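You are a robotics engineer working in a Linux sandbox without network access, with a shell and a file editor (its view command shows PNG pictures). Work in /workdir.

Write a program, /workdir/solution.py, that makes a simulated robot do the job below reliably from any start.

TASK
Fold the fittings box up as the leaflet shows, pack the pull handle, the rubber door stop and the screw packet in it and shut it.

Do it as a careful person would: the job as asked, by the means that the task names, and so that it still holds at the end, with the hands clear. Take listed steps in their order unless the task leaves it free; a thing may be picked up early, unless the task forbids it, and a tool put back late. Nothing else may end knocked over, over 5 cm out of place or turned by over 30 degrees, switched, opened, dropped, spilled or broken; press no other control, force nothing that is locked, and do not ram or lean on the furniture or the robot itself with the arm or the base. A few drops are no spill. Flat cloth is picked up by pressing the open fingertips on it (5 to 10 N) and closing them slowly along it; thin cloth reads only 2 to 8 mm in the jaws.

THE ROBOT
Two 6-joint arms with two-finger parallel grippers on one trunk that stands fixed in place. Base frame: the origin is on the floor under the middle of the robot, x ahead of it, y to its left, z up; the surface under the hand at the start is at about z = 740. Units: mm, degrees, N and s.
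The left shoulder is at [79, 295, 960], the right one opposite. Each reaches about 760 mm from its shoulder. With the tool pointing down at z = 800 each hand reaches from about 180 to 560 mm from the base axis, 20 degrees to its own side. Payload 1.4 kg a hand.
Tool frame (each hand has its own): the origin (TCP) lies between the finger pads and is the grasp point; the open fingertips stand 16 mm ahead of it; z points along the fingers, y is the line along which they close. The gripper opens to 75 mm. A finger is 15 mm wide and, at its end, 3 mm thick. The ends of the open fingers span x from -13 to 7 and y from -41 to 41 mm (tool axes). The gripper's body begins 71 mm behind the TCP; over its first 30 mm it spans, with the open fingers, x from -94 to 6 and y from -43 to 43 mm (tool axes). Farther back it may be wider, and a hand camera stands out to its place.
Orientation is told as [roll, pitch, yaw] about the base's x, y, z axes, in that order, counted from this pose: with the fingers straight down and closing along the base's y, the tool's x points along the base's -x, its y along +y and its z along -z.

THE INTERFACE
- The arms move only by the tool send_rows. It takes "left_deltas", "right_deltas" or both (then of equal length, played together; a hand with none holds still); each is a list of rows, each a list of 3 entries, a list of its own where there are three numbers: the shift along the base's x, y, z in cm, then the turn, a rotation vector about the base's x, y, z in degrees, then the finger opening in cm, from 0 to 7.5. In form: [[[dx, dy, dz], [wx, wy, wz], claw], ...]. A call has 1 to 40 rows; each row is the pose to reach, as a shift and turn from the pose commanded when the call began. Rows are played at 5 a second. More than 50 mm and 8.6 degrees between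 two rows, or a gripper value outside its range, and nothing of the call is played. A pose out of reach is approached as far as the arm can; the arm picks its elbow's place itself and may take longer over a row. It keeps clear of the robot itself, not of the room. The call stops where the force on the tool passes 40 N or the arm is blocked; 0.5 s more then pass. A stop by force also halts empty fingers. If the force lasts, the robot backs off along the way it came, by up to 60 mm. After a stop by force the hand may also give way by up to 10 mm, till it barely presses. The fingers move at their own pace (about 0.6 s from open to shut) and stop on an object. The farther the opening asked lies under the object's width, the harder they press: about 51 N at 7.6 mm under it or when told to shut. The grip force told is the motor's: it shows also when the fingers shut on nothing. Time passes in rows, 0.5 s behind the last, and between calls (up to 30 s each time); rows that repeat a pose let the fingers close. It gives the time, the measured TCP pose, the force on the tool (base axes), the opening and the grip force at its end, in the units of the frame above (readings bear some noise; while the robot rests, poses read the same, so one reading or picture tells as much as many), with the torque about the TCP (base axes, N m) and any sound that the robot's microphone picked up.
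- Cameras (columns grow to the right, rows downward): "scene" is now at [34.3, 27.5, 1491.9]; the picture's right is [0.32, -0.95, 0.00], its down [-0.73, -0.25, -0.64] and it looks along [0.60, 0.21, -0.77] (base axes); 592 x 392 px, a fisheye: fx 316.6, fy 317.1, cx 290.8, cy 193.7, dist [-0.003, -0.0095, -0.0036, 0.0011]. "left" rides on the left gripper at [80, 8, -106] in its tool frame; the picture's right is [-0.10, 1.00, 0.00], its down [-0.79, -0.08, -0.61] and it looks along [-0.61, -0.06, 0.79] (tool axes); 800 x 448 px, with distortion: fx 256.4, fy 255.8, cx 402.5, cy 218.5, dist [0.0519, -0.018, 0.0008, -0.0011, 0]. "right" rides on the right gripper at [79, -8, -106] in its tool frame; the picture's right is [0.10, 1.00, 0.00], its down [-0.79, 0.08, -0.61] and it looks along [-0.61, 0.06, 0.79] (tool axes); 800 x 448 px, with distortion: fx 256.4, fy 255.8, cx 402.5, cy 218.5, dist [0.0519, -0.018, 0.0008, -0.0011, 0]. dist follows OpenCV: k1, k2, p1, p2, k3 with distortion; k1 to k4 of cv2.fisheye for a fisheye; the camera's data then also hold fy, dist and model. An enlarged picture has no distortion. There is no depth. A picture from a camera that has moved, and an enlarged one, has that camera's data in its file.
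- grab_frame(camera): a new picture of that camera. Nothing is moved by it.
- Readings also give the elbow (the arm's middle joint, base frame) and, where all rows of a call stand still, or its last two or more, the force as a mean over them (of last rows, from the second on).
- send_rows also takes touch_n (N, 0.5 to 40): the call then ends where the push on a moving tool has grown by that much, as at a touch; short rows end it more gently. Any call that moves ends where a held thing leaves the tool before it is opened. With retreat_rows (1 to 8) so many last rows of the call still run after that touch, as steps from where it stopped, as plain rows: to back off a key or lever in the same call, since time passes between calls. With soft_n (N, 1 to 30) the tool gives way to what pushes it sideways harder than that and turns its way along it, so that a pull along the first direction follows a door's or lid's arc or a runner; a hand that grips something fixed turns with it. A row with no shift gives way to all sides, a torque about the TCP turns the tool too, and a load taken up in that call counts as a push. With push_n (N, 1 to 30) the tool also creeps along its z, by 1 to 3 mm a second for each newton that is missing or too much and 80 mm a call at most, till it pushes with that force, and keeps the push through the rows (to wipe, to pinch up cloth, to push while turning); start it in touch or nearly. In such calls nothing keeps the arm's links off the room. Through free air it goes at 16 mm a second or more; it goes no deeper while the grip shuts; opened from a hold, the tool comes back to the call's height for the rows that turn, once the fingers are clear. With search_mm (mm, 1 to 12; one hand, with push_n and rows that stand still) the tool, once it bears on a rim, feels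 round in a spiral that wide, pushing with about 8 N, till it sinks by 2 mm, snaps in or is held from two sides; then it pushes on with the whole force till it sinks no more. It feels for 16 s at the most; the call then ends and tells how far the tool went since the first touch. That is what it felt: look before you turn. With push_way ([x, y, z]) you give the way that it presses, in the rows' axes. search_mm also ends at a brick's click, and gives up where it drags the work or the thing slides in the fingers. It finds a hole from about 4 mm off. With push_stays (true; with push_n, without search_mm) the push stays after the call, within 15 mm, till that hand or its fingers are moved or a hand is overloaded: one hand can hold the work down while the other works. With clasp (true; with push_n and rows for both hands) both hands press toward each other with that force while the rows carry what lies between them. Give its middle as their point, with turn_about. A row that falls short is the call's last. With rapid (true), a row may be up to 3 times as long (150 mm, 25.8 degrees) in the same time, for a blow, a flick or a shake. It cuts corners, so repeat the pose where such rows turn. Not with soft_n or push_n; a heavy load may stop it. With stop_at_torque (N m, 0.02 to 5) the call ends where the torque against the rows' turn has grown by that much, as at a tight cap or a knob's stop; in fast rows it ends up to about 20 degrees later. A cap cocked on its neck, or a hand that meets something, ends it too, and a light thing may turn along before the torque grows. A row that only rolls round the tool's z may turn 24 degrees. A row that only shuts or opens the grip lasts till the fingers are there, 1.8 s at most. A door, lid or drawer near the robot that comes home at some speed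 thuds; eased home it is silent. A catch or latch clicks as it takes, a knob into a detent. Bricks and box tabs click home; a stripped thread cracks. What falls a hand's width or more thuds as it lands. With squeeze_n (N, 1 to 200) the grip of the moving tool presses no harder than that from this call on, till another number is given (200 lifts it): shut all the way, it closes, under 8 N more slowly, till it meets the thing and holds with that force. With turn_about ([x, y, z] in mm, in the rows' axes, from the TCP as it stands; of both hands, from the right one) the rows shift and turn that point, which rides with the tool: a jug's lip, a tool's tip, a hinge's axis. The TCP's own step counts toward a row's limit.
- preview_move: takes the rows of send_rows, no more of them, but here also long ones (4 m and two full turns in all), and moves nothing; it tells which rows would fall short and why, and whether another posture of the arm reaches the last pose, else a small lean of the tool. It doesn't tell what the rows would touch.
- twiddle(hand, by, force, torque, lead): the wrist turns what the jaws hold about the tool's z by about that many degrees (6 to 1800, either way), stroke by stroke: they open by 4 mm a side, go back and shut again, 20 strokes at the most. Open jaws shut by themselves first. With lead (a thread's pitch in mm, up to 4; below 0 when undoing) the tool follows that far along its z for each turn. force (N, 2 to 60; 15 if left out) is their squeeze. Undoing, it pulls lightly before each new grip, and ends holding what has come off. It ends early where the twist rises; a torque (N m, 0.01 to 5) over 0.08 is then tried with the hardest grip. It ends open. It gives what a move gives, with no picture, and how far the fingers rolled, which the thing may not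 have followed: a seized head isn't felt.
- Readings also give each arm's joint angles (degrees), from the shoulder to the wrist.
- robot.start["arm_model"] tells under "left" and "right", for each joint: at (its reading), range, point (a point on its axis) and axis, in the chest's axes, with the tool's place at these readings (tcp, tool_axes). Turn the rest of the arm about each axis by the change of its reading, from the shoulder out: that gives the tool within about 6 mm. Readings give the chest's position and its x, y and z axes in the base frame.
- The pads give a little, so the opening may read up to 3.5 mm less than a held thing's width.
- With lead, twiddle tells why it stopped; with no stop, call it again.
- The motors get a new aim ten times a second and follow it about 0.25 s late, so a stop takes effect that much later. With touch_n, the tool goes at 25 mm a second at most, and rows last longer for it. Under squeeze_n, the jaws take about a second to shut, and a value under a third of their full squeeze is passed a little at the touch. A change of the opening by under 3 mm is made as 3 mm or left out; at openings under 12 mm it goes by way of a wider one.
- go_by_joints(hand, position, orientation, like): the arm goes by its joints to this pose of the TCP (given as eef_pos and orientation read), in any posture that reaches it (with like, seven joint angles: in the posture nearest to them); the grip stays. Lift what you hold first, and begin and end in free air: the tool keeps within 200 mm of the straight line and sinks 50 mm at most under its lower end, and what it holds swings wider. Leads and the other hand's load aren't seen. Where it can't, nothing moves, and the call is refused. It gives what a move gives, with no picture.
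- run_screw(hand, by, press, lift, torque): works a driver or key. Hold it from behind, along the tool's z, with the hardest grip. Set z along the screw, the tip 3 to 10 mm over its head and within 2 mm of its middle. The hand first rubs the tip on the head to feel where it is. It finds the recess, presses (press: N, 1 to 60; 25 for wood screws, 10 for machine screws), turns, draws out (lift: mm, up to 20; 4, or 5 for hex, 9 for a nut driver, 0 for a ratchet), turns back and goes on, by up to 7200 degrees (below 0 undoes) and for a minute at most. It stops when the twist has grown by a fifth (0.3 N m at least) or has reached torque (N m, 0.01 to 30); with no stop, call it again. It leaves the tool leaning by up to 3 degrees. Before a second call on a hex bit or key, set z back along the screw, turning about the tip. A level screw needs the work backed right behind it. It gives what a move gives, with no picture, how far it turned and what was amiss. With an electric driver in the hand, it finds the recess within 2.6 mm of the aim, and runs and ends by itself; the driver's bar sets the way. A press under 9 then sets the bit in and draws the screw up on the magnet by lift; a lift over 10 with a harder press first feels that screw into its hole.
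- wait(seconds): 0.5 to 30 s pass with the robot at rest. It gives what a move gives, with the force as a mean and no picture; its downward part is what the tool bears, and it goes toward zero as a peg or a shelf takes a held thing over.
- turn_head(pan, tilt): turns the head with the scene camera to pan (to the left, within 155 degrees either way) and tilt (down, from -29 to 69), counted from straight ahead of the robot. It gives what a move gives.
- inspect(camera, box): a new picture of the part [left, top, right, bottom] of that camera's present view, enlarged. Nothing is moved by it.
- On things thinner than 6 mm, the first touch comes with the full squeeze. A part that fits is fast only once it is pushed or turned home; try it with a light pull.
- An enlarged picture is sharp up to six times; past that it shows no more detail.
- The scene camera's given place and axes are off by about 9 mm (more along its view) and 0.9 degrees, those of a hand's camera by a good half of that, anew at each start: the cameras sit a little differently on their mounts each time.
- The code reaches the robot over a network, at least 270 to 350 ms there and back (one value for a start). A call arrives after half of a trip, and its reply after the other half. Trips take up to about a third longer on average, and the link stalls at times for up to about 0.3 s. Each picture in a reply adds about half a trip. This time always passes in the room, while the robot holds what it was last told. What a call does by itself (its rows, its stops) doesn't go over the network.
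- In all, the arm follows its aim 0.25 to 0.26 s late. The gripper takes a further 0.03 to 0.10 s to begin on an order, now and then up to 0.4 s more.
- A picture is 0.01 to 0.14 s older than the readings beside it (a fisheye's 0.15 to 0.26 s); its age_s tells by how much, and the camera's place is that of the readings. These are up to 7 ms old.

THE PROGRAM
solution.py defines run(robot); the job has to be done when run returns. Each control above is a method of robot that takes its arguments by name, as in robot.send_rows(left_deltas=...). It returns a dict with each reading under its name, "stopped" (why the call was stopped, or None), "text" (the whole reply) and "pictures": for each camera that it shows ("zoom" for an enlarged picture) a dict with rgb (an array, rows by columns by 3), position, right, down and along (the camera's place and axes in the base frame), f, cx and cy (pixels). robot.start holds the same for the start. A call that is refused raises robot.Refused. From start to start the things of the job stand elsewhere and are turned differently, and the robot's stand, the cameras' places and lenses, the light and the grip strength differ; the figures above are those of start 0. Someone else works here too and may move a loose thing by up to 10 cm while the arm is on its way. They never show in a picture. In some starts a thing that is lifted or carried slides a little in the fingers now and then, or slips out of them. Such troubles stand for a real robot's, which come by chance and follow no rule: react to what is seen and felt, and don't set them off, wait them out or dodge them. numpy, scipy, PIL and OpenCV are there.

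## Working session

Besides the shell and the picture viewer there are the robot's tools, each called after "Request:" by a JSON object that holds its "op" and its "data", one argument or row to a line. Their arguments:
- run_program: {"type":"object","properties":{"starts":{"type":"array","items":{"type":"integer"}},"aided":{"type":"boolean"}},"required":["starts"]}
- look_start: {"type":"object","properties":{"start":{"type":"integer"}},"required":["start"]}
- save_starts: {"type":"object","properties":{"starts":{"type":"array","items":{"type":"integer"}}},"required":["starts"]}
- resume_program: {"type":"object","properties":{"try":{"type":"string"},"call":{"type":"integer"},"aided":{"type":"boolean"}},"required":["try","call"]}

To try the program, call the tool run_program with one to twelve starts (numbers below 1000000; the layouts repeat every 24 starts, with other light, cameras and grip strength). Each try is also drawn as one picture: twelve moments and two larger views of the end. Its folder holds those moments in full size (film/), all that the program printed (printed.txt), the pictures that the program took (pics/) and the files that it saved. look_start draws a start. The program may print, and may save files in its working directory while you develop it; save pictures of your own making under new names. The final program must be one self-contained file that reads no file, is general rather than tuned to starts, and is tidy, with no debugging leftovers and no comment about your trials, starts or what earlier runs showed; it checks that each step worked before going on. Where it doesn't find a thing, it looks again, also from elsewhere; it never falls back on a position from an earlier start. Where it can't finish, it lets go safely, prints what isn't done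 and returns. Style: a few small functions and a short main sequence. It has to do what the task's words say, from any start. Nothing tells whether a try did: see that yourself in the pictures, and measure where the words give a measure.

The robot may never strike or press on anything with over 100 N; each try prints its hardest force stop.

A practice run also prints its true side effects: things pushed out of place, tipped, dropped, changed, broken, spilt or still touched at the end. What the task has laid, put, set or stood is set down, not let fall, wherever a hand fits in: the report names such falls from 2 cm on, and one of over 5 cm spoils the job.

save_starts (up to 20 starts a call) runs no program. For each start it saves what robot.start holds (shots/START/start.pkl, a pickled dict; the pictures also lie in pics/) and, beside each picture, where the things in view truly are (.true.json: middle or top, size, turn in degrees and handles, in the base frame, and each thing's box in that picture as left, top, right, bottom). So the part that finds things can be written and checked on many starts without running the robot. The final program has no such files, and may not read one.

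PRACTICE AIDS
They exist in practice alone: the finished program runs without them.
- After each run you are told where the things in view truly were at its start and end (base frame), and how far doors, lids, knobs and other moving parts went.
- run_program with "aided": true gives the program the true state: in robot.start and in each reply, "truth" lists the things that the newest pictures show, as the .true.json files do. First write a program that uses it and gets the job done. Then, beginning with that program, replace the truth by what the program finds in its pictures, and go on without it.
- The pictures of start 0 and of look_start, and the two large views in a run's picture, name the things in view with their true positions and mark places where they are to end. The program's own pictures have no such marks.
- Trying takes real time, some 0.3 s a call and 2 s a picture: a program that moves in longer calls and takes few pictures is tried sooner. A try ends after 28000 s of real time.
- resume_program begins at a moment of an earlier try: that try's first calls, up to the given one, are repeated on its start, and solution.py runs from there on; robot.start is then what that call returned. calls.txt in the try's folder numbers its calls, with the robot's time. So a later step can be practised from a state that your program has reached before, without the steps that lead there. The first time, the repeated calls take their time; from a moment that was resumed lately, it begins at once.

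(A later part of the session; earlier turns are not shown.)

```bash
cd /workdir; sed -n 1,560p solution.py
```

```text
"""Folds the fittings box, packs the pull handle, the door stop and the screw packet in it and shuts it.

The flat blank, whose shape is known, serves to calibrate the arms and cameras. Then one hand pins the card while the
other folds it, and the head's camera checks each fold. Units: mm, degrees, N."""
import re
from collections import namedtuple
from itertools import product

import cv2
import numpy as np
from scipy.ndimage import map_coordinates
from scipy.spatial import KDTree
from scipy.spatial.distance import cdist
from scipy.spatial.transform import Rotation

TABLE = 740.0
X, Y, Z = np.eye(3)


class Failed(Exception):
    """A step could not be done."""


def turn(vector):
    """Rotation matrix of a rotation vector in degrees."""
    return cv2.Rodrigues(np.radians(np.asarray(vector, float)))[0]


def turn_of(matrix):
    return Rotation.from_matrix(matrix).as_rotvec(degrees=True)


def unit(vectors):
    return vectors / (np.linalg.norm(vectors, axis=-1, keepdims=True) + 1e-9)


# ---------------------------------------------------------------- the arms

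SIDE = {"left": 1, "right": -1}
DOWN = np.diag([-1.0, 1.0, -1.0])
TIP = np.array([3.0, 0.0, 16.0])
LINKS = np.array([[21, 0, 0], [0, 0, 264], [-60, 0, 245], [0.9, 0, 73.6], [0, 0, 0], [44, 0, 166.6]])
AXES = np.array([Z, Y, Y, Y, X, Z])
MASS = np.array([0, 1.47, 0.98, 0.47, 0.2, 0.8])
STIFFNESS = np.array([80, 80, 80, 10, 10, 10.0])
FRICTION = np.array([0.45, 0.48, 0.45, 1.17, 1.1, 1.0])


def shoulder(hand):
    return np.array([60, 300 * SIDE[hand], 960.0])


def chain(hand, q):
    """The joints' places (the TCP last), their axes, and the tool's axes."""
    frame, points, axes = np.eye(3), [shoulder(hand)], []
    for angle, axis, link in zip(q, AXES, LINKS):
        frame = frame @ turn(axis * angle)
        axes.append(frame @ axis)
        points.append(points[-1] + frame @ link)
    return np.array(points), np.array(axes), frame


def tool_pose(hand, q):
    points, _, frame = chain(hand, q)
    return points[-1], frame


def joint_angles(hand, tcp, frame):
    wrist = tcp - frame @ LINKS[5] - shoulder(hand)
    swing = np.degrees(np.arctan2(wrist[1], wrist[0]))
    back = turn(-swing * Z)
    pitch, yaw, roll = Rotation.from_matrix(back @ frame).as_euler("YXZ", degrees=True)
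    pitch %= 360
    x, _, z = back @ wrist - LINKS[0] - turn(pitch * Y) @ LINKS[3]
    upper, fore, span = LINKS[1, 2], np.linalg.norm(LINKS[2]), np.hypot(x, z)
    bend = np.arccos(np.clip((span**2 - upper**2 - fore**2) / (2 * upper * fore), -1, 0.994))
    lift = np.degrees(np.arctan2(x, z) - np.arctan2(fore * np.sin(bend), upper + fore * np.cos(bend)))
    elbow = np.degrees(bend + np.arctan2(-LINKS[2, 0], LINKS[2, 2]))
    return np.array([swing, lift, elbow, pitch - lift - elbow, yaw, roll])


def levers(hand, q, point):
    """Metres that a point on the tool goes per radian of each joint."""
    points, axes, _ = chain(hand, q)
    return np.cross(axes, point - points[:-1]) / 1000


def weight_torques(hand, q):
    points, axes, _ = chain(hand, q)
    middles = (points[:-1] + points[1:]) / 2
    moments = [MASS[i:] @ (middles[i:] - points[i]) for i in range(6)]
    return (np.cross(moments, -0.00981 * Z) * axes).sum(1)


def read_joints(reply, hand):
    frame = Rotation.from_euler("xyz", reply[hand + "_orientation"], degrees=True).as_matrix() @ DOWN
    return joint_angles(hand, np.array(reply[hand + "_eef_pos"]), frame)


# ---------------------------------------------------------------- the blank
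# Box axes: u across the blank, away from the robot; v along it, toward the lid; z up from the table.

CARD = 3.0


def whole(*half):
    return list(half) + [(-u, v) for u, v in half[::-1]]


# name: (parent, a point on its crease, the way from the crease into the panel, outline)
PANELS = {
    "base": (None, None, None, whole((101.5, -76.5), (101.5, 76.5))),
    "front": ("base", (0, -76.5), -Y, whole((103, -125.7), (103, -76.5))),
    "top": ("front", (0, -125.7), -Y, whole((99, -132.6), (99, -125.7))),
    "inner": ("top", (0, -132.6), -Y,
              whole((38, -178), (39, -181), (71, -181), (72, -178), (96.5, -178), (99, -132.6))),
    "back": ("base", (0, 76.5), Y, whole((103, 76.5), (103, 125.6))),
    "lid": ("back", (0, 125.6), Y, whole((97.5, 125.6), (97.5, 268.5))),
    "flap": ("lid", (0, 268.5), Y, whole((92, 268.5), (81, 310))),
}
for _name, _s in (("far", 1), ("near", -1)):
    for _part, _parent, (_u, _v), _way, _outline in (
        (" side", "base", (101.5, 0), _s * X, [(101.5, -73.3), (150.5, -73.3), (150.5, 73.3), (101.5, 73.3)]),
        (" front ear", _name + " side", (126, -73.3), -Y,
         [(104, -73.3), (104, -131), (138, -131), (147.5, -113), (147.5, -73.3)]),
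        (" back ear", _name + " side", (126, 73.3), Y,
         [(104, 73.3), (149, 73.3), (149, 111), (139, 131), (104, 131)]),
        (" wing", "lid", (96.9, 212), _s * X,
         [(96.9, 133), (105, 134), (117, 143), (129, 159), (138, 178), (138, 247.5), (96.9, 262.5)]),
    ):
        PANELS[_name + _part] = (_parent, (_s * _u, _v), _way, [(_s * u, v) for u, v in _outline[::_s]])
CREASES = list(PANELS)[1:]


def fold(angles):
    """For each panel, the turn and shift that take it from the flat blank to the folded box."""
    placed = {"base": (np.eye(3), np.zeros(3))}
    for name in CREASES:
        parent, crease, way, _ = PANELS[name]
        frame, shift = placed[parent]
        pivot = np.array([*crease, CARD / 2])
        bent = frame @ turn(np.cross(way, Z) * angles.get(name, 0))
        placed[name] = (bent, shift + (frame - bent) @ pivot)
    return placed


def on_panels(placed, flat, numbers):
    frames, shifts = (np.array(a)[numbers] for a in zip(*placed.values()))
    return np.einsum("nij,nj->ni", frames, flat) + shifts


def hangs_on(name, names):
    return name is not None and (name in names or hangs_on(PANELS[name][0], names))


def rim_points(spacing=6):
    """Points along the panels' outlines: the panel's number, the point, the way out, and if it is off the crease."""
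    rim = []
    for number, (_, _, way, outline) in enumerate(PANELS.values()):
        corners = np.c_[outline, np.full(len(outline), CARD / 2)]
        for a, b in zip(corners, np.roll(corners, -1, 0)):
            count, out = int(np.linalg.norm(b - a) / spacing), unit(np.cross(b - a, Z))
            rim += [(number, a + (b - a) * (k + 0.5) / count, out, way is None or out @ way > -0.99) for k in range(count)]
    return [np.array(column) for column in zip(*rim)]


RIM_PANEL, RIM_POINT, RIM_OUT, RIM_FREE = rim_points()


def rim_of(names):
    return np.array([hangs_on(name, names) for name in PANELS])[RIM_PANEL]


def within(outline, points):
    a = np.array(outline, float)[:, None] - points[:, :2]
    b = np.roll(a, -1, 0)
    crossed = (a[..., 1] > 0) != (b[..., 1] > 0)
    ahead = (a[..., 0] * b[..., 1] > a[..., 1] * b[..., 0]) == (b[..., 1] > 0)
    return (crossed & ahead).sum(0) % 2 == 1


def panel_seen(placed, eye, points, before=-np.inf):
    """The number of the panel that the eye sees toward each point, at least so far before it, or -1."""
    nearest, seen = 1 - before / np.linalg.norm(points - eye, axis=1), np.full(len(points), -1)
    for number, (name, (frame, shift)) in enumerate(placed.items()):
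        start, rays = (eye - shift) @ frame, (points - eye) @ frame
        depth = (CARD / 2 - start[2]) / (rays[:, 2] + 1e-9)
        hit = (depth > 0) & (depth < nearest) & within(PANELS[name][3], start + rays * depth[:, None])
        nearest[hit], seen[hit] = depth[hit], number
    return seen


# ---------------------------------------------------------------- the things

def block(length, width, *heights):
    return np.array(list(product((-length / 2, length / 2), (-width / 2, width / 2), heights)))


def rings(*sizes):
    return np.array([turn(angle * Z) @ (radius, 0, height) for radius, height in sizes for angle in range(0, 360, 30)])


HANDLE, STOP, PACKET = "pull handle", "rubber door stop", "screw packet"
PLACES_IN_BOX = {HANDLE: (0, 40), STOP: (-53, -15), PACKET: (24, -15)}
ANY_WAY = dict.fromkeys(range(0, 180, 15), 38)
# odds: what a match counts; grips: the width in the jaws for each heading of the hand; parts: solids that show
# more (1) or less (-1) of the thing's colour than what is round them; score and place: how well and where it was seen
Thing = namedtuple("Thing", "name odds size grips parts score place", defaults=(0, None))
WAYS_TO_LIE = [
    Thing(HANDLE, 1, (112, 16, 21), {0: 16}, [(block(112, 16, 21), 1)]),
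    *(Thing(HANDLE, 1.15, (112, 21, 16), {0: 12},
            [(block(112, 6, 13, 16), 1)] + [(block(16, 21, 16) + (end, side, 0), 1) for end in (48, -48)])
      for side in (8, -8)),
    Thing(STOP, 1, (38, 38, 20), ANY_WAY, [(rings((19, 0), (19, 13), (13, 20)), 1), (rings((5.5, 21)), -1)]),
    Thing(STOP, 0.92, (38, 38, 20), ANY_WAY, [(rings((13, 0), (19, 7), (19, 20)), 1)]),
    Thing(STOP, 0.9, (38, 20, 38), {90: 38}, [(rings((19, -8), (19, 8))[:, (0, 2, 1)] + 19 * Z, 1)]),
    Thing(PACKET, 1, (60, 40, 20), {0: 40, 90: 60}, [(block(60, 40, 0, 20), 1)]),
    Thing(PACKET, 0.9, (60, 20, 40), {0: 20}, [(block(60, 20, 0, 40), 1)]),
    Thing(PACKET, 0.9, (40, 20, 60), {90: 40}, [(block(40, 20, 0, 60), 1)]),
]


def on_end(thing):
    return thing.size[2] >= thing.size[0]


def laid_at(place, points):
    """Points of a thing in the base frame, when it lies on the table at this x, y and heading."""
    return points @ turn(place[2] * Z).T + (*place[:2], TABLE)


def girth(thing, margin=0):
    """Points round a thing, so far outside it."""
    length, width, _ = thing.size
    return laid_at(thing.place, np.concatenate([rings((width / 2 + margin, 10)) + end * (length - width) * X
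                                                for end in (-0.5, 0, 0.5)]))


# ---------------------------------------------------------------- seeing

SURE = 1e-4


def project(camera, points):
    """Pixels of points given in the base frame."""
    ray = (np.atleast_2d(points) - camera["position"]) @ np.array([camera[k] for k in ("right", "down", "along")]).T
    x, y = (ray[:, :2] / np.maximum(ray[:, 2:], 0.3 * np.linalg.norm(ray, axis=1, keepdims=True))).T
    r2, k = x * x + y * y + 1e-12, camera.get("dist")
    if camera.get("model") == "fisheye":
        t = np.arctan(np.sqrt(r2))
        scale = t * np.polyval([*k[::-1], 1], t * t) / np.sqrt(r2)
        x, y = x * scale, y * scale
    elif k is not None:
        r2 = np.minimum(r2, 3.5)
        scale = 1 + k[0] * r2 + k[1] * r2**2 + k[4] * r2**3
        x, y = (x * scale + 2 * k[2] * x * y + k[3] * (r2 + 2 * x * x),
                y * scale + 2 * k[3] * x * y + k[2] * (r2 + 2 * y * y))
    return np.c_[camera["cx"] + camera["f"] * x, camera["cy"] + camera.get("fy", camera["f"]) * y]


def shift_for(camera, point, pixels, freedom):
    """The least shift of a point, free by so much along each axis, that moves its picture by these pixels."""
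    shift, goal = np.zeros(3), project(camera, point) + pixels
    for _ in range(3):
        here = project(camera, point + shift)
        slopes = project(camera, point + shift + np.eye(3)) - here
        shift += np.diag(freedom) @ slopes @ np.linalg.solve(slopes.T * freedom @ slopes, (goal - here)[0])
    return shift


def sample(image, pixels):
    return map_coordinates(image, [pixels[..., 1], pixels[..., 0]], order=1, mode="nearest")


def tones(rgb):
    """How brown each pixel is, and how much it looks like an edge and like the fluting in a cut edge."""
    smooth = cv2.GaussianBlur(rgb.astype(np.float32), (0, 0), 0.7)
    brown, light = smooth[..., 0] - smooth[..., 2], np.log(smooth.mean(2) + 10)
    slope = np.array([np.gradient(light / 0.04), np.gradient(brown / 6)])[:, ::-1]
    fluting = np.sqrt(abs(cv2.cornerMinEigenVal(light, 3))) / 0.03
    return {"brown": brown, "slope": slope, "fluting": cv2.GaussianBlur(np.tanh(fluting), (0, 0), 1)}


def in_picture(shot, pixels):
    return (pixels > 4).all(1) & (pixels < np.array(shot["rgb"].shape[1::-1]) - 5).all(1)


def likeness(name, rgb):
    """High where the colour is that of the thing: bright grey, black or yellow."""
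    red, green, blue = np.log(np.moveaxis(rgb, -1, 0).astype(np.float32) + 10)
    return {HANDLE: 1.5 * np.maximum(4, blue - 2 * np.maximum(0, abs(red - blue) - 0.2)),
            STOP: -0.6 * np.maximum(red, blue),
            PACKET: 0.7 * np.tanh(np.maximum(0, green - blue - 2 * abs(red - green)) / 0.3)}[name]


def rises(image):
    """For each of 24 directions, how clearly the image rises that way at each pixel, from 0 to 1."""
    down, right = np.gradient(cv2.GaussianBlur(image, (0, 0), 1.3))
    steep = np.hypot(down, right)
    ways = np.radians(np.arange(0, 360, 15, dtype=np.float32))[:, None, None]
    return np.maximum(0, np.cos(ways - np.arctan2(down, right)))**4 * steep / np.hypot(steep, 0.04)


def outline_match(camera, edges, thing, place, reach, power=1):
    """How well the picture's edges match a thing's outline, for each shift by up to reach pixels.

    With a power under 1, short sides and missing sides weigh more."""
    size, matches, weights = (2 * reach + 1,) * 2, [], []
    for corners, sign in thing.parts:
        hull = cv2.convexHull(np.float32(project(camera, laid_at(place, corners))))[:, 0]
        for start, side in zip(hull, np.roll(hull, -1, 0) - hull):
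            way = round(np.degrees(np.arctan2(sign * side[0], -sign * side[1])) / 15) % 24
            steps = max(1, int(np.hypot(*side)**0.5))
            spots = [(start + side * (k + 0.5) / steps).tolist() for k in range(steps)]
            matches.append(abs(sum(cv2.getRectSubPix(edges[way], size, spot) for spot in spots))**power)
            weights.append(steps**power)
    return thing.odds * (sum(matches) / sum(weights))**(1 / power)


def distance_from(mask):
    return cv2.distanceTransform((~mask).astype(np.uint8), cv2.DIST_L2, 5)


def bare_table(rgb, seed):
    """The smooth, evenly coloured part of a plan that hangs together with the seed."""
    tone = cv2.GaussianBlur(np.log(rgb + 20), (0, 0), 0.7)
    rough = np.linalg.norm(np.gradient(tone, axis=(0, 1)), axis=0).max(2)
    colour = tone - tone.mean(2, keepdims=True)
    plain = rough < 0.02 + 2.5 * np.nanmedian(rough[seed])
    plain &= np.ptp(colour - np.nanmedian(colour[seed], 0), axis=2) < 0.2
    labels = cv2.connectedComponents(cv2.morphologyEx(plain.astype(np.uint8), cv2.MORPH_OPEN, np.ones((5, 5))))[1]
    seeded = labels[seed & (labels > 0)]
    return np.isin(labels, np.nonzero(np.bincount(seeded) > 0.15 * len(seeded)))


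def dark_tip(brown, near):
    """The upper end of a finger that stands against card near this pixel."""
    x, y = (near - 45).astype(int)
    patch = cv2.resize(brown[y:y + 90, x:x + 90], None, fx=5, fy=5, interpolation=cv2.INTER_CUBIC)
    labels = cv2.connectedComponents((patch < 0.55 * np.percentile(patch, 80)).astype(np.uint8))[1]
    rows, columns = np.nonzero(labels == 1 + np.bincount(labels[-1], minlength=2)[1:].argmax())
    if not len(rows) or rows.min() < 5 or np.ptp(columns[rows < rows.min() + 30]) > 90:
        raise Failed("a hand's camera does not see its fingertips against the card")
    return np.array([columns[rows < rows.min() + 8].mean(), rows.min()]) / 5 - 0.4 + [x, y]


class Belief:
    """A Kalman filter over the box's place and folds and the errors of the arms and cameras."""

    def __init__(self, place, mirror, brink=0):
        doubts = {"place": [15, 15, 3], "folds": [SURE] * len(CREASES),
                  "scene mount": [7, 7, 12, 0.8, 0.8, 0.8], "scene shake": [0.3] * 3 + [0.03] * 3}
        for hand in SIDE:
            doubts.update({hand + " mount": [4, 4, 8, 0.4, 0.4, 0.4], hand + " shake": [1.2] * 3 + [0.2] * 3,
                           hand + " offset": [1, 1.5, 1, 2, 2, 2], hand + " sag": [0.1] * 6,
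                           hand + " play": [0.15] * 6})
        ends = np.cumsum([len(d) for d in doubts.values()])
        self.part = {name: np.arange(end - len(d), end) for (name, d), end in zip(doubts.items(), ends)}
        self.prior = np.concatenate(list(doubts.values()))
        self.x, self.spread, self.mirror = np.zeros(ends[-1]), np.diag(self.prior**2), mirror
        self.x[self.part["place"]], self.brink = place, brink

    def get(self, name):
        return self.x[self.part[name]]

    def frame(self):
        """The box's origin and axes in the base frame; left-handed when the lid lies to the right."""
        x, y, yaw = self.get("place")
        return np.array([x, y, TABLE]), turn(yaw * Z) * [1, self.mirror, 1]

    def angles(self):
        return dict(zip(CREASES, self.get("folds")))

    def reset(self, index, value, doubt):
        self.x[index] = value
        self.spread[index, :] = self.spread[:, index] = 0
        self.spread[index, index] = np.square(doubt)

    def set_folds(self, angles):
        for name, angle in angles.items():
            self.x[self.part["folds"][CREASES.index(name)]] = angle

    def fix_robot(self):
        """From here on pictures tell only of the box."""
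        for name, index in self.part.items():
            if name.split()[-1] not in ("place", "shake"):
                self.reset(index, self.x[index], SURE)

    def joint_error(self, hand, q, ways):
        load = weight_torques(hand, q)
        slack = np.where(abs(load) > 0.1, np.sign(load), -ways)
        return self.get(hand + " offset") + self.get(hand + " sag") * load + self.get(hand + " play") * slack

    def camera(self, shot):
        """The shot with its camera where it truly was."""
        name, position, frame = shot["name"], shot["position"], np.eye(3)
        mount, shake = self.get(name + " mount"), self.get(name + " shake")
        position = position + mount[:3] @ shot["axes"]
        if name in SIDE:
            q, ways = shot["joints"][name]
            told, told_frame = tool_pose(name, q)
            tcp, true_frame = tool_pose(name, q + self.joint_error(name, q, ways))
            frame = turn(shake[3:]) @ true_frame @ told_frame.T
            position = tcp + shake[:3] + frame @ (position - told)
            shot = {**shot, "tcp": tcp + shake[:3], "tool": frame @ told_frame}
        frame = frame @ turn(mount[3:] @ shot["axes"])
        return {**shot, "position": position, **{k: frame @ shot[k] for k in ("right", "down", "along")}}

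    def rim(self, flat, panels=RIM_PANEL):
        """Points of the flat blank, folded, in box axes."""
        return on_panels(fold(self.angles()), flat, panels)

    def to_base(self, points):
        origin, axes = self.frame()
        return origin + np.asarray(points) @ axes.T

    def to_box(self, points):
        origin, axes = self.frame()
        return (points - origin) @ axes

    def pixels(self, shot, points):
        return project(self.camera(shot), self.to_base(points))

    def hidden(self, shot, points):
        """Which points lie behind an arm."""
        balls = []
        for hand, (q, ways) in shot["joints"].items():
            joints, _, frame = chain(hand, q + self.joint_error(hand, q, ways))
            parts = [(-t * 0.3, s * (shot["gaps"][hand] / 2 + t * 0.1), 14 - t, 7 + t * 0.35)
                     for t in range(0, 81, 10) for s in (1, -1)]
            if hand != shot["name"]:
                parts += [(-44, 0, -100, 65), (40, 0, -120, 30), (85, 0, -110, 40)]
                balls += [(a + (b - a) * t, 55) for a, b in zip(joints[:4], joints[1:5]) for t in np.linspace(0, 1, 6)]
            balls += [(joints[-1] + frame @ part[:3], part[3]) for part in parts]
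        eye = self.camera(shot)["position"]
        middles, radii = (np.array(a) for a in zip(*balls))
        rays, middles = self.to_base(points) - eye, middles - eye
        along = unit(rays) @ middles.T
        nearest = np.clip(along, 0, np.linalg.norm(rays, axis=1, keepdims=True))
        return (nearest * (nearest - 2 * along) + (middles**2).sum(1) < radii**2).any(1)

    def plan(self, shot, middle, half, step, height):
        """The picture laid on a level plane (NaN where unseen; rows run along x), and each cell's place."""
        offsets = np.arange(-half, half + step / 2, step)
        places = np.dstack(np.broadcast_arrays(middle[0] + offsets[:, None], middle[1] + offsets, TABLE + height))
        points = self.to_box(places.reshape(-1, 3))
        pixels = self.pixels(shot, points)
        rgb = np.stack([sample(shot["rgb"][..., k].astype(np.float32), pixels) for k in range(3)], -1)
        rgb[~in_picture(shot, pixels) | self.hidden(shot, points)] = np.nan
        return rgb.reshape(places.shape), places

    def brown_plan(self, shot, step):
        """1 where the plan is as brown as card and -1 where it is as grey as the table; and each cell's place."""
        rgb, places = self.plan(shot, (420, 0), 560, step, 0)
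        brown = rgb[..., 0] - rgb[..., 2]
        return np.nan_to_num(np.clip((brown - np.nanpercentile(brown, 25)) / 30 - 1, -1, 1)), places

    def search_brink(self, shot):
        """The x where the table comes into view; short of it lies the robot's base, or floor that looks like card."""
        brown, places = self.brown_plan(shot, 4)
        rows = places[np.percentile(brown[:, 30:-30], 30, axis=1) > -0.4, 0, 0]
        return rows[rows < 340].max(initial=185)

    def search_box(self, shot, yaws, step=4):
        """How well and at which place the box's outline, as it is folded, best fits the brown of a picture."""
        eye, placed, matches = self.camera(shot)["position"], fold(self.angles()), []
        brown, places = self.brown_plan(shot, step)
        for yaw in yaws:
            shape = np.zeros((181, 181), np.float32)
            for name, (frame, shift) in placed.items():
                corners = (np.insert(PANELS[name][3], 2, 0, 1) @ frame.T + shift) * [1, self.mirror, 1] @ turn(yaw * Z).T
                corners += (self.frame()[0] + corners - eye) * corners[:, 2:] / (eye[2] - TABLE - corners[:, 2:])
                cv2.fillPoly(shape, [np.int32(corners[:, 1::-1] / step + 90.5)], 1)
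            kernel = 1.05 * shape - cv2.GaussianBlur(shape, (0, 0), 5)
            score = cv2.filter2D(brown, -1, kernel / abs(kernel).sum(), borderType=cv2.BORDER_CONSTANT)
            matches.append((score.max(), [*places.reshape(-1, 3)[score.argmax(), :2], yaw]))
        return max(matches)

    def search_things(self, shot, spots):
        """Near each spot, the best match of each thing in each way that it can lie."""
        camera, matches = self.camera(shot), []
        edges = {name: rises(likeness(name, shot["rgb"])) for name in PLACES_IN_BOX}
        for spot, thing in product(spots[in_picture(shot, project(camera, spots))], WAYS_TO_LIE):
            reach, best = int(55 * abs(project(camera, spot + np.array([X, Y])) - project(camera, spot)).max()), []
            power = 0.5 if thing.name == HANDLE else 1
            for yaw in range(0, 180, 180 if thing.size[0] == thing.size[1] else 400 // thing.size[0]):
                match = outline_match(camera, edges[thing.name], thing, (*spot[:2], yaw), reach, power)
                _, score, _, peak = cv2.minMaxLoc(match)
                best.append((score, peak, yaw))
            score, peak, yaw = max(best)
            x, y, _ = spot + shift_for(camera, spot, np.subtract(peak, reach), (1, 1, 0))
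            matches.append(thing._replace(score=score, place=np.array([x, y, yaw])))
        return matches

    def check_thing(self, shot, thing):
        """The thing as a picture from close by shows it, near where it was seen before."""
        camera, edges, reach = self.camera(shot), rises(likeness(thing.name, shot["rgb"])), 45
        for _ in range(2):
            _, score, _, peak = cv2.minMaxLoc(outline_match(camera, edges, thing, thing.place, reach))
            shift = shift_for(camera, laid_at(thing.place, 0.7 * thing.size[2] * Z), np.subtract(peak, reach), (1, 1, 0))
            thing, reach = thing._replace(score=score, place=thing.place + shift), 10
        return thing

    def evidence(self, shot, angles):
        """How far the picture shows edges where the panels would have theirs at these folds."""
        camera, placed = self.camera(shot), fold({**self.angles(), **angles})
        eye, use = self.to_box(camera["position"]), rim_of(angles) & RIM_FREE
        points, ahead, outer = (on_panels(placed, RIM_POINT[use] + step, RIM_PANEL[use])
                                for step in (0, np.cross(RIM_OUT[use], Z), RIM_OUT[use]))
        spot = project(camera, self.to_base(points))
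        along = project(camera, self.to_base(ahead)) - spot
        seen = in_picture(shot, spot) & ~self.hidden(shot, points) & (panel_seen(placed, eye, points, 8) < 0)
        across = unit(along[:, ::-1] * [1, -1])
        near = spot + np.multiply.outer((-1, 0, 1), across)
        edge = np.hypot(*[sample(right, near) * across[:, 0] + sample(down, near) * across[:, 1]
                          for right, down in shot["slope"]])
        fluted = (((outer - points) * unit(eye - points)).sum(1) > 0.4) & (abs(RIM_OUT[use, 0]) > 0.7)
        worth = np.tanh(edge.max(0)) - 0.5 + 3 * fluted * (sample(shot["fluting"], spot) - 0.4)
        return worth @ (seen * np.linalg.norm(along, axis=1))

    def edges(self, shot, reach):
        """Finds the box's outline within reach pixels; gives a function for the misfit."""
        placed, eye = fold(self.angles()), self.to_box(self.camera(shot)["position"])
        middle, along, outer, upper = (self.pixels(shot, self.rim(RIM_POINT + step))
                                       for step in (0, np.cross(RIM_OUT, Z), RIM_OUT, Z))
        normal = unit((along - middle)[:, ::-1] * [1, -1])
        normal *= np.sign(((outer - middle) * normal).sum(1, keepdims=True))
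        flat = RIM_POINT + np.sign(((upper - middle) * normal).sum(1, keepdims=True)) * Z * CARD / 2
        spot = self.pixels(shot, self.rim(flat))
        use = in_picture(shot, spot) & ~rim_of(shot.get("unsure", ()))
        use &= self.to_base(self.rim(flat))[:, 0] > self.brink + 15
        use &= (panel_seen(placed, eye, self.rim(flat + 5 * RIM_OUT)) < 0) & ~self.hidden(shot, self.rim(flat))
        use &= panel_seen(placed, eye, self.rim(flat + 0.5 * RIM_OUT)) < 0
        steps = np.arange(-reach - 1, reach + 1.01, 0.25)
        profile = sample(shot["brown"], spot[:, None] + steps[:, None] * normal[:, None])
        drop = profile[:, :-8] - profile[:, 8:]
        shot["sought"] = use.sum()
        use &= drop.max(1) > 8
        found = (spot + normal * steps[4:-4][drop.argmax(1)][:, None])[use]
        return lambda: ((self.pixels(shot, self.rim(flat[use], RIM_PANEL[use])) - found) * normal[use]).sum(1)

    def fingertips(self, shot):
        """Where the open fingertips should show in their own hand's picture."""
        camera, half = self.camera(shot), shot["gaps"][shot["name"]] / 2 + 1
        return project(camera, camera["tcp"] + [[7, -half, 13], [7, half, 13]] @ camera["tool"].T)

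    def learn_mount(self, shots):
        """Places a hand's camera by its fingertips, which are brown in none of its pictures of the card."""
        brown = np.max([shot["brown"] for shot in shots], 0)
        found = np.array([dark_tip(brown, near) for near in self.fingertips(shots[0])])
        start, firmness = self.x.copy(), np.linalg.inv(self.spread)
        for _ in range(3):
            self.solve(start, firmness, [self.slopes(shots[0], lambda: 2 * (self.fingertips(shots[0]) - found).ravel())], 1000)

    def update(self, shots, reaches):
        """Fits the belief to pictures taken at one moment; gives the share of the outline that was found."""
        for shot in shots:
            index = self.part[shot["name"] + " shake"]
            self.reset(index, 0, self.prior[index])
        start, firmness = self.x.copy(), np.linalg.inv(self.spread)
```

```bash
cd /workdir; sed -n 320,348p src/b_sight.py; cat src/c_rig.py src/d_look.py
```

```text
            index = self.part[shot["name"] + " shake"]
            self.reset(index, 0, self.prior[index])
        start, firmness = self.x.copy(), np.linalg.inv(self.spread)
        for reach in reaches:
            left = self.solve(start, firmness, [self.slopes(s, self.edges(s, reach)) for s in shots], reach / 5)
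        return (abs(left) < 2.5).sum() / max(20, sum(shot["sought"] for shot in shots))

    def solve(self, start, firmness, terms, scale):
        misfit, slopes = (np.concatenate(a) for a in zip(*terms))
        step = np.zeros(len(start))
        for easing in (4, 2, 1, 1, 1):
            weighted = slopes.T / (1 + ((misfit + slopes @ step) / (scale * easing))**2)
            self.spread = np.linalg.inv(firmness + weighted @ slopes)
            step = self.spread @ (firmness @ (start - self.x) - weighted @ misfit)
        self.x += step
        return misfit + slopes @ step

    def slopes(self, shot, misfit):
        here = misfit()
        slopes = np.zeros((len(here), len(self.x)))
        for name, index in self.part.items():
            if len(here) and name.split()[0] in ("place", shot["name"]) and self.spread[index[0], index[0]] > 2 * SURE**2:
                for i in index:
                    self.x[i] += 0.01
                    slopes[:, i] = (misfit() - here) / 0.01
                    self.x[i] -= 0.01
        return here, slopes


# ---------------------------------------------------------------- moving

AT, HEAD, LEAN, GAP, PAD, FORCE = slice(0, 3), 3, slice(4, 6), 6, 7, slice(8, 11)
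WORK_X = 393


def key(at=None, head=None, lean=None, gap=None, pad=None, force=(0, 0, 0)):
    """A waypoint in box axes; what is left out stays as it is.

    at: the place of the fingertips' middle, or of the point that lies pad mm from it along the tool's y;
    head: the heading of the hand's camera side; lean: degrees that the fingers point toward u and v;
    force: what the fingertip is to press with."""
    values = np.full(11, np.nan)
    for index, value in ((AT, at), (HEAD, head), (LEAN, lean), (GAP, gap), (PAD, pad), (FORCE, force)):
        if value is not None:
            values[index] = value
    return values


def attitude(head, lean):
    return turn([lean[1], -lean[0], 0]) @ turn((head - 180) * Z) @ DOWN


def head_and_lean(frame):
    lean = unit(frame[:2, 2]) * np.degrees(np.arccos(np.clip(-frame[2, 2], -1, 1)))
    side = turn([-lean[1], lean[0], 0]) @ frame[:, 0]
    return np.degrees(np.arctan2(side[1], side[0])) % 360, lean


def pace(ways, speed):
    """Rows along waypoints (waypoint, hand, value) that start, round corners and end gently."""
    legs = (np.diff(ways, axis=0) * [1, 1, 1, 3.5, 5, 5, 0.3, 1, 2, 2, 2])
    marks = np.r_[0, np.cumsum(np.linalg.norm(legs, axis=2).max(1) + 0.01)]
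    bends = np.linalg.norm(np.diff(unit(legs.reshape(len(legs), -1)), axis=0), axis=1)
    allowed = np.r_[4, 6 / (bends + 0.01), 1]
    gone = [0]
    while gone[-1] < marks[-1] or len(gone) % 10 != 1:
        limit = np.sqrt(allowed**2 + np.where(marks > gone[-1], 14, 28) * abs(marks - gone[-1])).min()
        gone.append(gone[-1] + min(speed, limit) / 10)
    rows = np.apply_along_axis(lambda values: np.interp(gone[10::10], marks, values), 0, ways)
    rows[..., GAP] = ways[np.minimum(np.searchsorted(marks, gone[10::10]), len(ways) - 1), :, GAP]
    return rows


def allowed(hand, q):
    """The nearest angles that keep within the joints' ranges and ahead of the trunk."""
    tcp, frame = tool_pose(hand, q)
    short = max(228 - tcp[0], 172 - tcp[0] - 85 * frame[0, 0])
    if short > 0 and tcp[2] < TABLE + 90:
        lever = levers(hand, q, tcp + frame @ TIP) @ X
        q = q + np.degrees(lever / STIFFNESS * short / 1000 / (lever**2 @ (1 / STIFFNESS)))
    return np.clip(q, [-150, -90, 17, -86, -86, -116], [150, 110, 170, 86, 86, 116])


class Rig:
    """The robot, moved in box axes with its friction, softness and reading errors made up for."""

    def __init__(self, robot):
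        self.robot, self.reply, self.belief = robot, robot.start, Belief((0, 0, 0), 1)
        self.overview, self.adrift, self.laid = None, set(), set()
        self.work_x, self.free_to, self.clicked = WORK_X, np.inf, False
        self.command = {hand: read_joints(self.reply, hand) for hand in SIDE}
        self.aim = dict(self.command)
        self.ways = {hand: np.zeros(6) for hand in SIDE}
        self.last = {hand: key(gap=self.reply[hand + "_finger_gap"], pad=0) for hand in SIDE}

    def as_key(self, hand, q, gap, pad):
        origin, axes = self.belief.frame()
        tcp, frame = tool_pose(hand, q + self.belief.joint_error(hand, q, self.ways[hand]))
        frame = axes.T @ frame * [1, self.belief.mirror, 1]
        at = (tcp - origin) @ axes + frame @ (TIP + pad * Y)
        return key(at, *head_and_lean(frame), gap, pad, self.last[hand][FORCE])

    def base_key(self, point, frame, gap=None):
        """A waypoint that is given in the base frame."""
        frame = self.belief.frame()[1].T @ frame * [1, self.belief.mirror, 1]
        return key(self.belief.to_box(point), *head_and_lean(frame), gap, 0)

    def hands(self):
        """The hand on the side of the front wall, and the one on the side of the lid."""
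        return ("right", "left")[::self.belief.mirror]

    def angle(self, name):
        return self.belief.angles()[name]

    def pinning(self):
        return [hand for hand in SIDE if self.last[hand][FORCE].any()]

    def gap(self, hand):
        return self.reply[hand + "_finger_gap"]

    def where(self, hand, pad=None):
        """Where the fingertip has got to."""
        pad = self.last[hand][PAD] if pad is None else pad
        return self.as_key(hand, read_joints(self.reply, hand), self.gap(hand), pad)[AT]

    def motor_aim(self, hand, row):
        """The motor angles of a row, and how much more they need to press with its force."""
        origin, axes = self.belief.frame()
        frame, point = axes @ attitude(row[HEAD], row[LEAN]), origin + axes @ row[AT]
        q = joint_angles(hand, point - frame @ (TIP + row[PAD] * Y), frame * [1, self.belief.mirror, 1])
        lever = levers(hand, q, point)
        press = lever @ axes @ row[FORCE] / STIFFNESS
        press /= max(1, np.linalg.norm(press @ lever) / 0.128)
        return q - self.belief.joint_error(hand, q, self.ways[hand]), np.degrees(press)

    def move(self, ways, speed=40, hold=0, **options):
        """Takes each hand of ways through its waypoints, all in step."""
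        count, tracks = max(map(len, ways.values())), []
        for hand, keys in ways.items():
            pad = self.last[hand][PAD] if np.isnan(keys[0][PAD]) else keys[0][PAD]
            track = [self.as_key(hand, self.aim[hand], self.last[hand][GAP], pad)]
            for waypoint in keys + keys[-1:] * (count - len(keys)):
                track.append(np.where(np.isnan(waypoint), track[-1], waypoint))
            tracks.append(track)
            self.aim[hand] = read_joints(self.reply, hand)
        rows = []
        for row in pace(np.swapaxes(tracks, 0, 1), speed):
            rows.append({})
            for hand, values in zip(ways, row):
                q, press = self.motor_aim(hand, values)
                self.ways[hand] = np.clip(self.ways[hand] + (q - self.aim[hand]) / 0.1, -1, 1)
                self.aim[hand], self.last[hand] = q, values
                load = weight_torques(hand, q)
                drag = (FRICTION + 0.14 * abs(load)) * self.ways[hand] - 0.033 * load
                rows[-1][hand] = np.r_[allowed(hand, q + press + drag), values[GAP]]
        self.play(rows + rows[-1:] * hold, options)
        for hand in self.adrift & set(ways) - set(self.pinning()):
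            if self.last[hand][AT][2] > 44:
                self.settle(hand)

    def delta(self, hand, start, row):
        (p0, frame0), (p1, frame1) = tool_pose(hand, start), tool_pose(hand, row)
        return [list((p1 - p0) / 10), list(turn_of(frame1 @ frame0.T)), float(np.clip(row[6] / 10, 0, 7.5))]

    def play(self, rows, options):
        fine = [{hand: np.r_[self.command[hand], row[6]] for hand, row in rows[0].items()}]
        for row in rows:
            before = fine[-1]
            steps = [self.delta(hand, before[hand], row[hand]) for hand in row]
            count = 1 + int(max(max(np.linalg.norm(s[0]) / 4.7, np.linalg.norm(s[1]) / 8.2) for s in steps))
            fine += [{hand: before[hand] + (row[hand] - before[hand]) * (k + 1) / count for hand in row}
                     for k in range(count)]
        batch = fine[1:41]
        deltas = {hand + "_deltas": [self.delta(hand, self.command[hand], row[hand]) for row in batch] for hand in batch[0]}
        self.reply = self.robot.send_rows(**deltas, **options)
        self.clicked |= "click" in self.reply["text"]
        cut = re.search(r"(stopped in|out of reach.*?) row (\d+)(.*)", self.reply["text"])
        played = int(cut[2]) if cut else len(batch)
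        self.command.update({hand: row[:6] for hand, row in fine[played].items()})
        rest = self.after_cut(cut[3], fine[played], fine[played + 1:]) if cut else fine[played + 1:]
        if rest:
            self.play(rest, {})

    def after_cut(self, why, moved, rest):
        """Takes in that a call ended early; gives the rows to go on with, in which a pinning hand presses again."""
        self.adrift.update(SIDE)
        if not re.search(r"held thing left|short by [0-2]\.\d mm", why):
            rest = []
            for hand in moved:
                self.aim[hand], self.last[hand][FORCE] = read_joints(self.reply, hand), 0
                self.command[hand] = self.aim[hand]
        if "now the measured" in why:
            pins = {hand: np.r_[self.command[hand], self.last[hand][GAP]] for hand in self.pinning()}
            self.command = {hand: read_joints(self.reply, hand) for hand in SIDE}
            rest = [{**pins, **row} for row in rest or [{}] if pins or row]
        return rest

    def settle(self, hand):
        """After a call that was cut short, makes the robot's commanded pose the one that is reckoned with here."""
        tcp, frame = tool_pose(hand, self.command[hand])
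        angles = Rotation.from_matrix(frame @ DOWN).as_euler("xyz", degrees=True)
        try:
            self.reply = self.robot.go_by_joints(hand=hand, position=tcp.tolist(), orientation=angles.tolist())
            self.adrift.discard(hand)
        except self.robot.Refused:
            pass

    def grasp(self, hand, squeeze):
        """Shuts the fingers, and waits till they press."""
        self.move({hand: [key(gap=0)]}, hold=7, squeeze_n=squeeze)
        for _ in range(6):
            if self.reply[hand + "_gripper_force"] < squeeze / 2:
                self.reply = self.robot.wait(seconds=0.5)

    def insist(self, hand, way, most):
        """Pushes harder along way, up to most newtons, till the fingertip gets to its last waypoint."""
        for _ in range(4):
            goal, force = self.last[hand][AT], self.last[hand][FORCE]
            short = (goal - self.where(hand)) @ way
            if short < 3 or force @ way >= most:
                break
            self.move({hand: [key(goal, force=force + way * np.clip(short / 3, 1, 3))]}, 16)

    def shoot(self, name, middle=None, half=None):
        """A picture and what is known of the arms with it; the scene's may be enlarged round a spot on the table."""
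        if middle is None:
            shot = self.robot.grab_frame(camera=name)["pictures"][name]
        else:
            corners = [[middle[0] + a, middle[1] + b, TABLE] for a in (-half, 0, half) for b in (-half, 0, half)]
            pixels = np.clip(project(self.overview, corners), 0, self.overview["rgb"].shape[1::-1])
            box = [int(value) for value in (*pixels.min(0), *pixels.max(0))]
            shot = self.robot.inspect(camera=name, box=box)["pictures"]["zoom"]
        return dict(shot, name=name, axes=np.array([shot[k] for k in ("right", "down", "along")]),
                    joints={hand: (read_joints(self.reply, hand), self.ways[hand]) for hand in SIDE},
                    gaps={hand: self.gap(hand) for hand in SIDE}, **tones(shot["rgb"]))


# ---------------------------------------------------------------- finding the box

UPRIGHT = attitude(180, (0, 0))
# Place, heading and lean of the front hand and of the lid hand, from where their cameras look at the blank.
VIEWS = [(((-20, -130, 90), 265, (0, 5)), ((-20, 250, 90), 95, (0, -5))),
         (((-110, -50, 70), 180, (-10, 25)), ((-110, 190, 70), 180, (-10, -25))),
         (((20, -70, 55), 285, (-15, 0)), ((20, 230, 55), 75, (-15, 0))),
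         (((-70, -110, 70), 240, (25, -10)), ((-70, 240, 70), 120, (25, 10))),
         (((-100, -60, 45), 135, (0, 0)), ((-80, 240, 45), 225, (0, 0))),
         (((-30, -200, 120), 250, (0, 15)), ((-30, 330, 120), 110, (0, -15)))]
OPEN = [{"back": back, "lid": lid} for back in range(0, 91, 3) for lid in range(-9, min(back + 12, 82), 3)]


def withdraw(rig, hand, *further):
    """Eases off and lifts a hand clear of the box."""
    at = rig.where(hand)
    rig.move({hand: [key(at + 3 * Z), key([*at[:2], max(90, at[2] + 10)]), *further]})


def make_way(rig, hand):
    """Takes a hand to its end of the box, out of the head's view of it."""
    withdraw(rig, hand, key((0, -205 if hand == rig.hands()[0] else 335, 115), lean=(0, 0)))


def within_reach(rig, hand, point, frame=UPRIGHT, gap=None):
    """A waypoint in the base frame, with the fingers pointing outward as far as the arm needs to get there."""
    out = unit((point - shoulder(hand)) * (1, 1, 0))
    for lean in range(0, 40, 2):
        leaning = turn(np.cross(out, Z) * lean) @ frame
        q = joint_angles(hand, point - leaning @ TIP, leaning)
        if q[2] > 30 and q[3] < 83:
            break
    return rig.base_key(point, leaning, gap)


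def above_shoulder(rig, hand, out=300):
    return within_reach(rig, hand, np.array([250, out * SIDE[hand], TABLE + 250]))


def hands_aside(rig):
    ways = {}
    for hand in SIDE:
        if rig.where(hand)[2] < 80:
            withdraw(rig, hand)
        if np.linalg.norm(rig.where(hand, 0) - above_shoulder(rig, hand, 470)[AT]) > 40:
            ways[hand] = [above_shoulder(rig, hand), above_shoulder(rig, hand, 470)]
    if ways:
        rig.move(ways)


def box_picture(rig):
    return rig.shoot("scene", rig.belief.to_base((0, 65, 0)), 280)


def fit_box(rig, unsure=()):
    """Places the box by a new picture, which is given back if the box was found in it."""
    belief, shot, fits = rig.belief, dict(box_picture(rig), unsure=unsure), []
    index, before = belief.part["place"], belief.get("place")

    def fit_from(start, reaches):
        belief.reset(index, start, (15, 15, 4))
        fits.append((belief.update([shot], reaches), list(belief.get("place"))))

    fit_from(before, (24, 12, 6, 3))
    fit_from(before, (7, 4, 3))
    if max(fits)[0] < 0.8:
        fit_from(belief.search_box(shot, before[2] + np.arange(-40, 41, 4))[1], (12, 6, 3))
    share, place = max(fits)
    belief.reset(index, place if share > 0.55 else before, (15, 15, 4))
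    return shot if share > 0.55 and belief.update([shot], (3,)) else None


def find_box(rig):
    """Finds the flat blank, and on which side its lid lies."""
    hands_aside(rig)
    for pan in (0, 20, -20):
        rig.robot.turn_head(pan=pan, tilt=62)
        rig.overview = rig.shoot("scene")
        score, place, mirror = max((*Belief((0, 0, 0), m).search_box(rig.overview, range(-90, 90, 5)), m) for m in (1, -1))
        rig.belief = Belief(place, mirror, rig.belief.search_brink(rig.overview))
        if score > 0.3 and fit_box(rig):
            return
    raise Failed("the box was not found")


def viewpoint(rig, hand, at, head, lean):
    point = np.clip(rig.belief.to_base(at), (270, -310, 0), (440, 310, np.inf))
    out = (point - shoulder(hand)) * (1, 1, 0)
    point -= unit(out) * max(0, np.linalg.norm(out) - 410)
    return key(rig.belief.to_box(point), head - rig.belief.get("place")[2] * rig.belief.mirror, lean, 75, 0)


def calibrate(rig):
    """Learns the errors of the arms and cameras from pictures of the blank, whose shape is known."""
    find_box(rig)
    belief, looks = rig.belief, []
    rig.move({hand: [above_shoulder(rig, hand)] for hand in SIDE})
    for poses in VIEWS:
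        rig.move({hand: [viewpoint(rig, hand, *pose)] for hand, pose in zip(rig.hands(), poses)}, hold=1)
        looks.append([rig.shoot(hand) for hand in SIDE])
    hands_aside(rig)
    for shots in zip(*looks):
        belief.learn_mount(shots)
    shares = [belief.update(shots, (40, 24, 12, 6, 3) if k < 2 else (16, 8, 4, 3)) for k, shots in enumerate(looks[::-1])]
    belief.fix_robot()
    before = belief.get("place")
    if min(shares) < 0.5 or not fit_box(rig) or abs(belief.get("place") - before).max() > 2:
        raise Failed("the pictures of the blank do not agree")


def look(rig, *choices):
    """Finds the box again; takes from each list of folds the one that the picture bears out best."""
    if rig.angle("back") > 8 and not choices:
        choices = [OPEN]
    belief, unsure = rig.belief, [name for folds in choices for name in folds[0]]
    shot, pinned = fit_box(rig, unsure), rig.pinning()
    if not shot:
        hands_aside(rig)
        place = belief.search_box(rig.shoot("scene"), range(-60, 61, 4))[1]
        belief.reset(belief.part["place"], place, 1)
        shot = fit_box(rig, unsure)
    if not shot:
        raise Failed("the box is not to be seen in the shape it should have")
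    for folds in choices:
        belief.set_folds(max(folds, key=lambda angles: belief.evidence(shot, angles)))
    if pinned and (not rig.pinning() or out_of_place(rig) > 2):
        raise Failed("the box did not stay where it was pinned")


def work_place(rig):
    """Where the box is folded: both hands reach its base, and one its lid."""
    return np.array([rig.work_x, -85 * rig.belief.mirror, 0])


def out_of_place(rig):
    return abs((rig.belief.get("place") - work_place(rig)) / (10, 13, 4)).max()


def slide_box(rig, goal):
    """Sets a fingertip on the base, and one on the lid while that lies flat, and draws the box to a place."""
    belief, lowering, drawing, lifting = rig.belief, {}, {}, {}
    for hand, v in zip(rig.hands(), (-45, 195) if rig.angle("back") < 8 else (-45,)):
        u = np.clip(370 - belief.to_base((0, v, 0))[0], -65, 35)
        ends = [belief.to_base((u, v, CARD)), laid_at(goal, np.array([u, v * belief.mirror, CARD]))]
        start, end = (within_reach(rig, hand, point, gap=0) for point in ends)
        end[FORCE] = 4 * unit(end[AT] - start[AT]) - 6 * Z
        lowering[hand] = [within_reach(rig, hand, ends[0] + height * Z, gap=0) for height in (110, 20)]
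        drawing[hand] = [start, key(force=-6 * Z), key(force=end[FORCE]), end]
        lifting[hand] = [key(force=-6 * Z), within_reach(rig, hand, ends[1] + 90 * Z)]
    for hand in rig.pinning():
        withdraw(rig, hand)
    rig.move({hand: [above_shoulder(rig, hand)] + keys for hand, keys in lowering.items()})
    rig.move(drawing, 10)
    rig.move(lifting)
    hands_aside(rig)
    look(rig)
```

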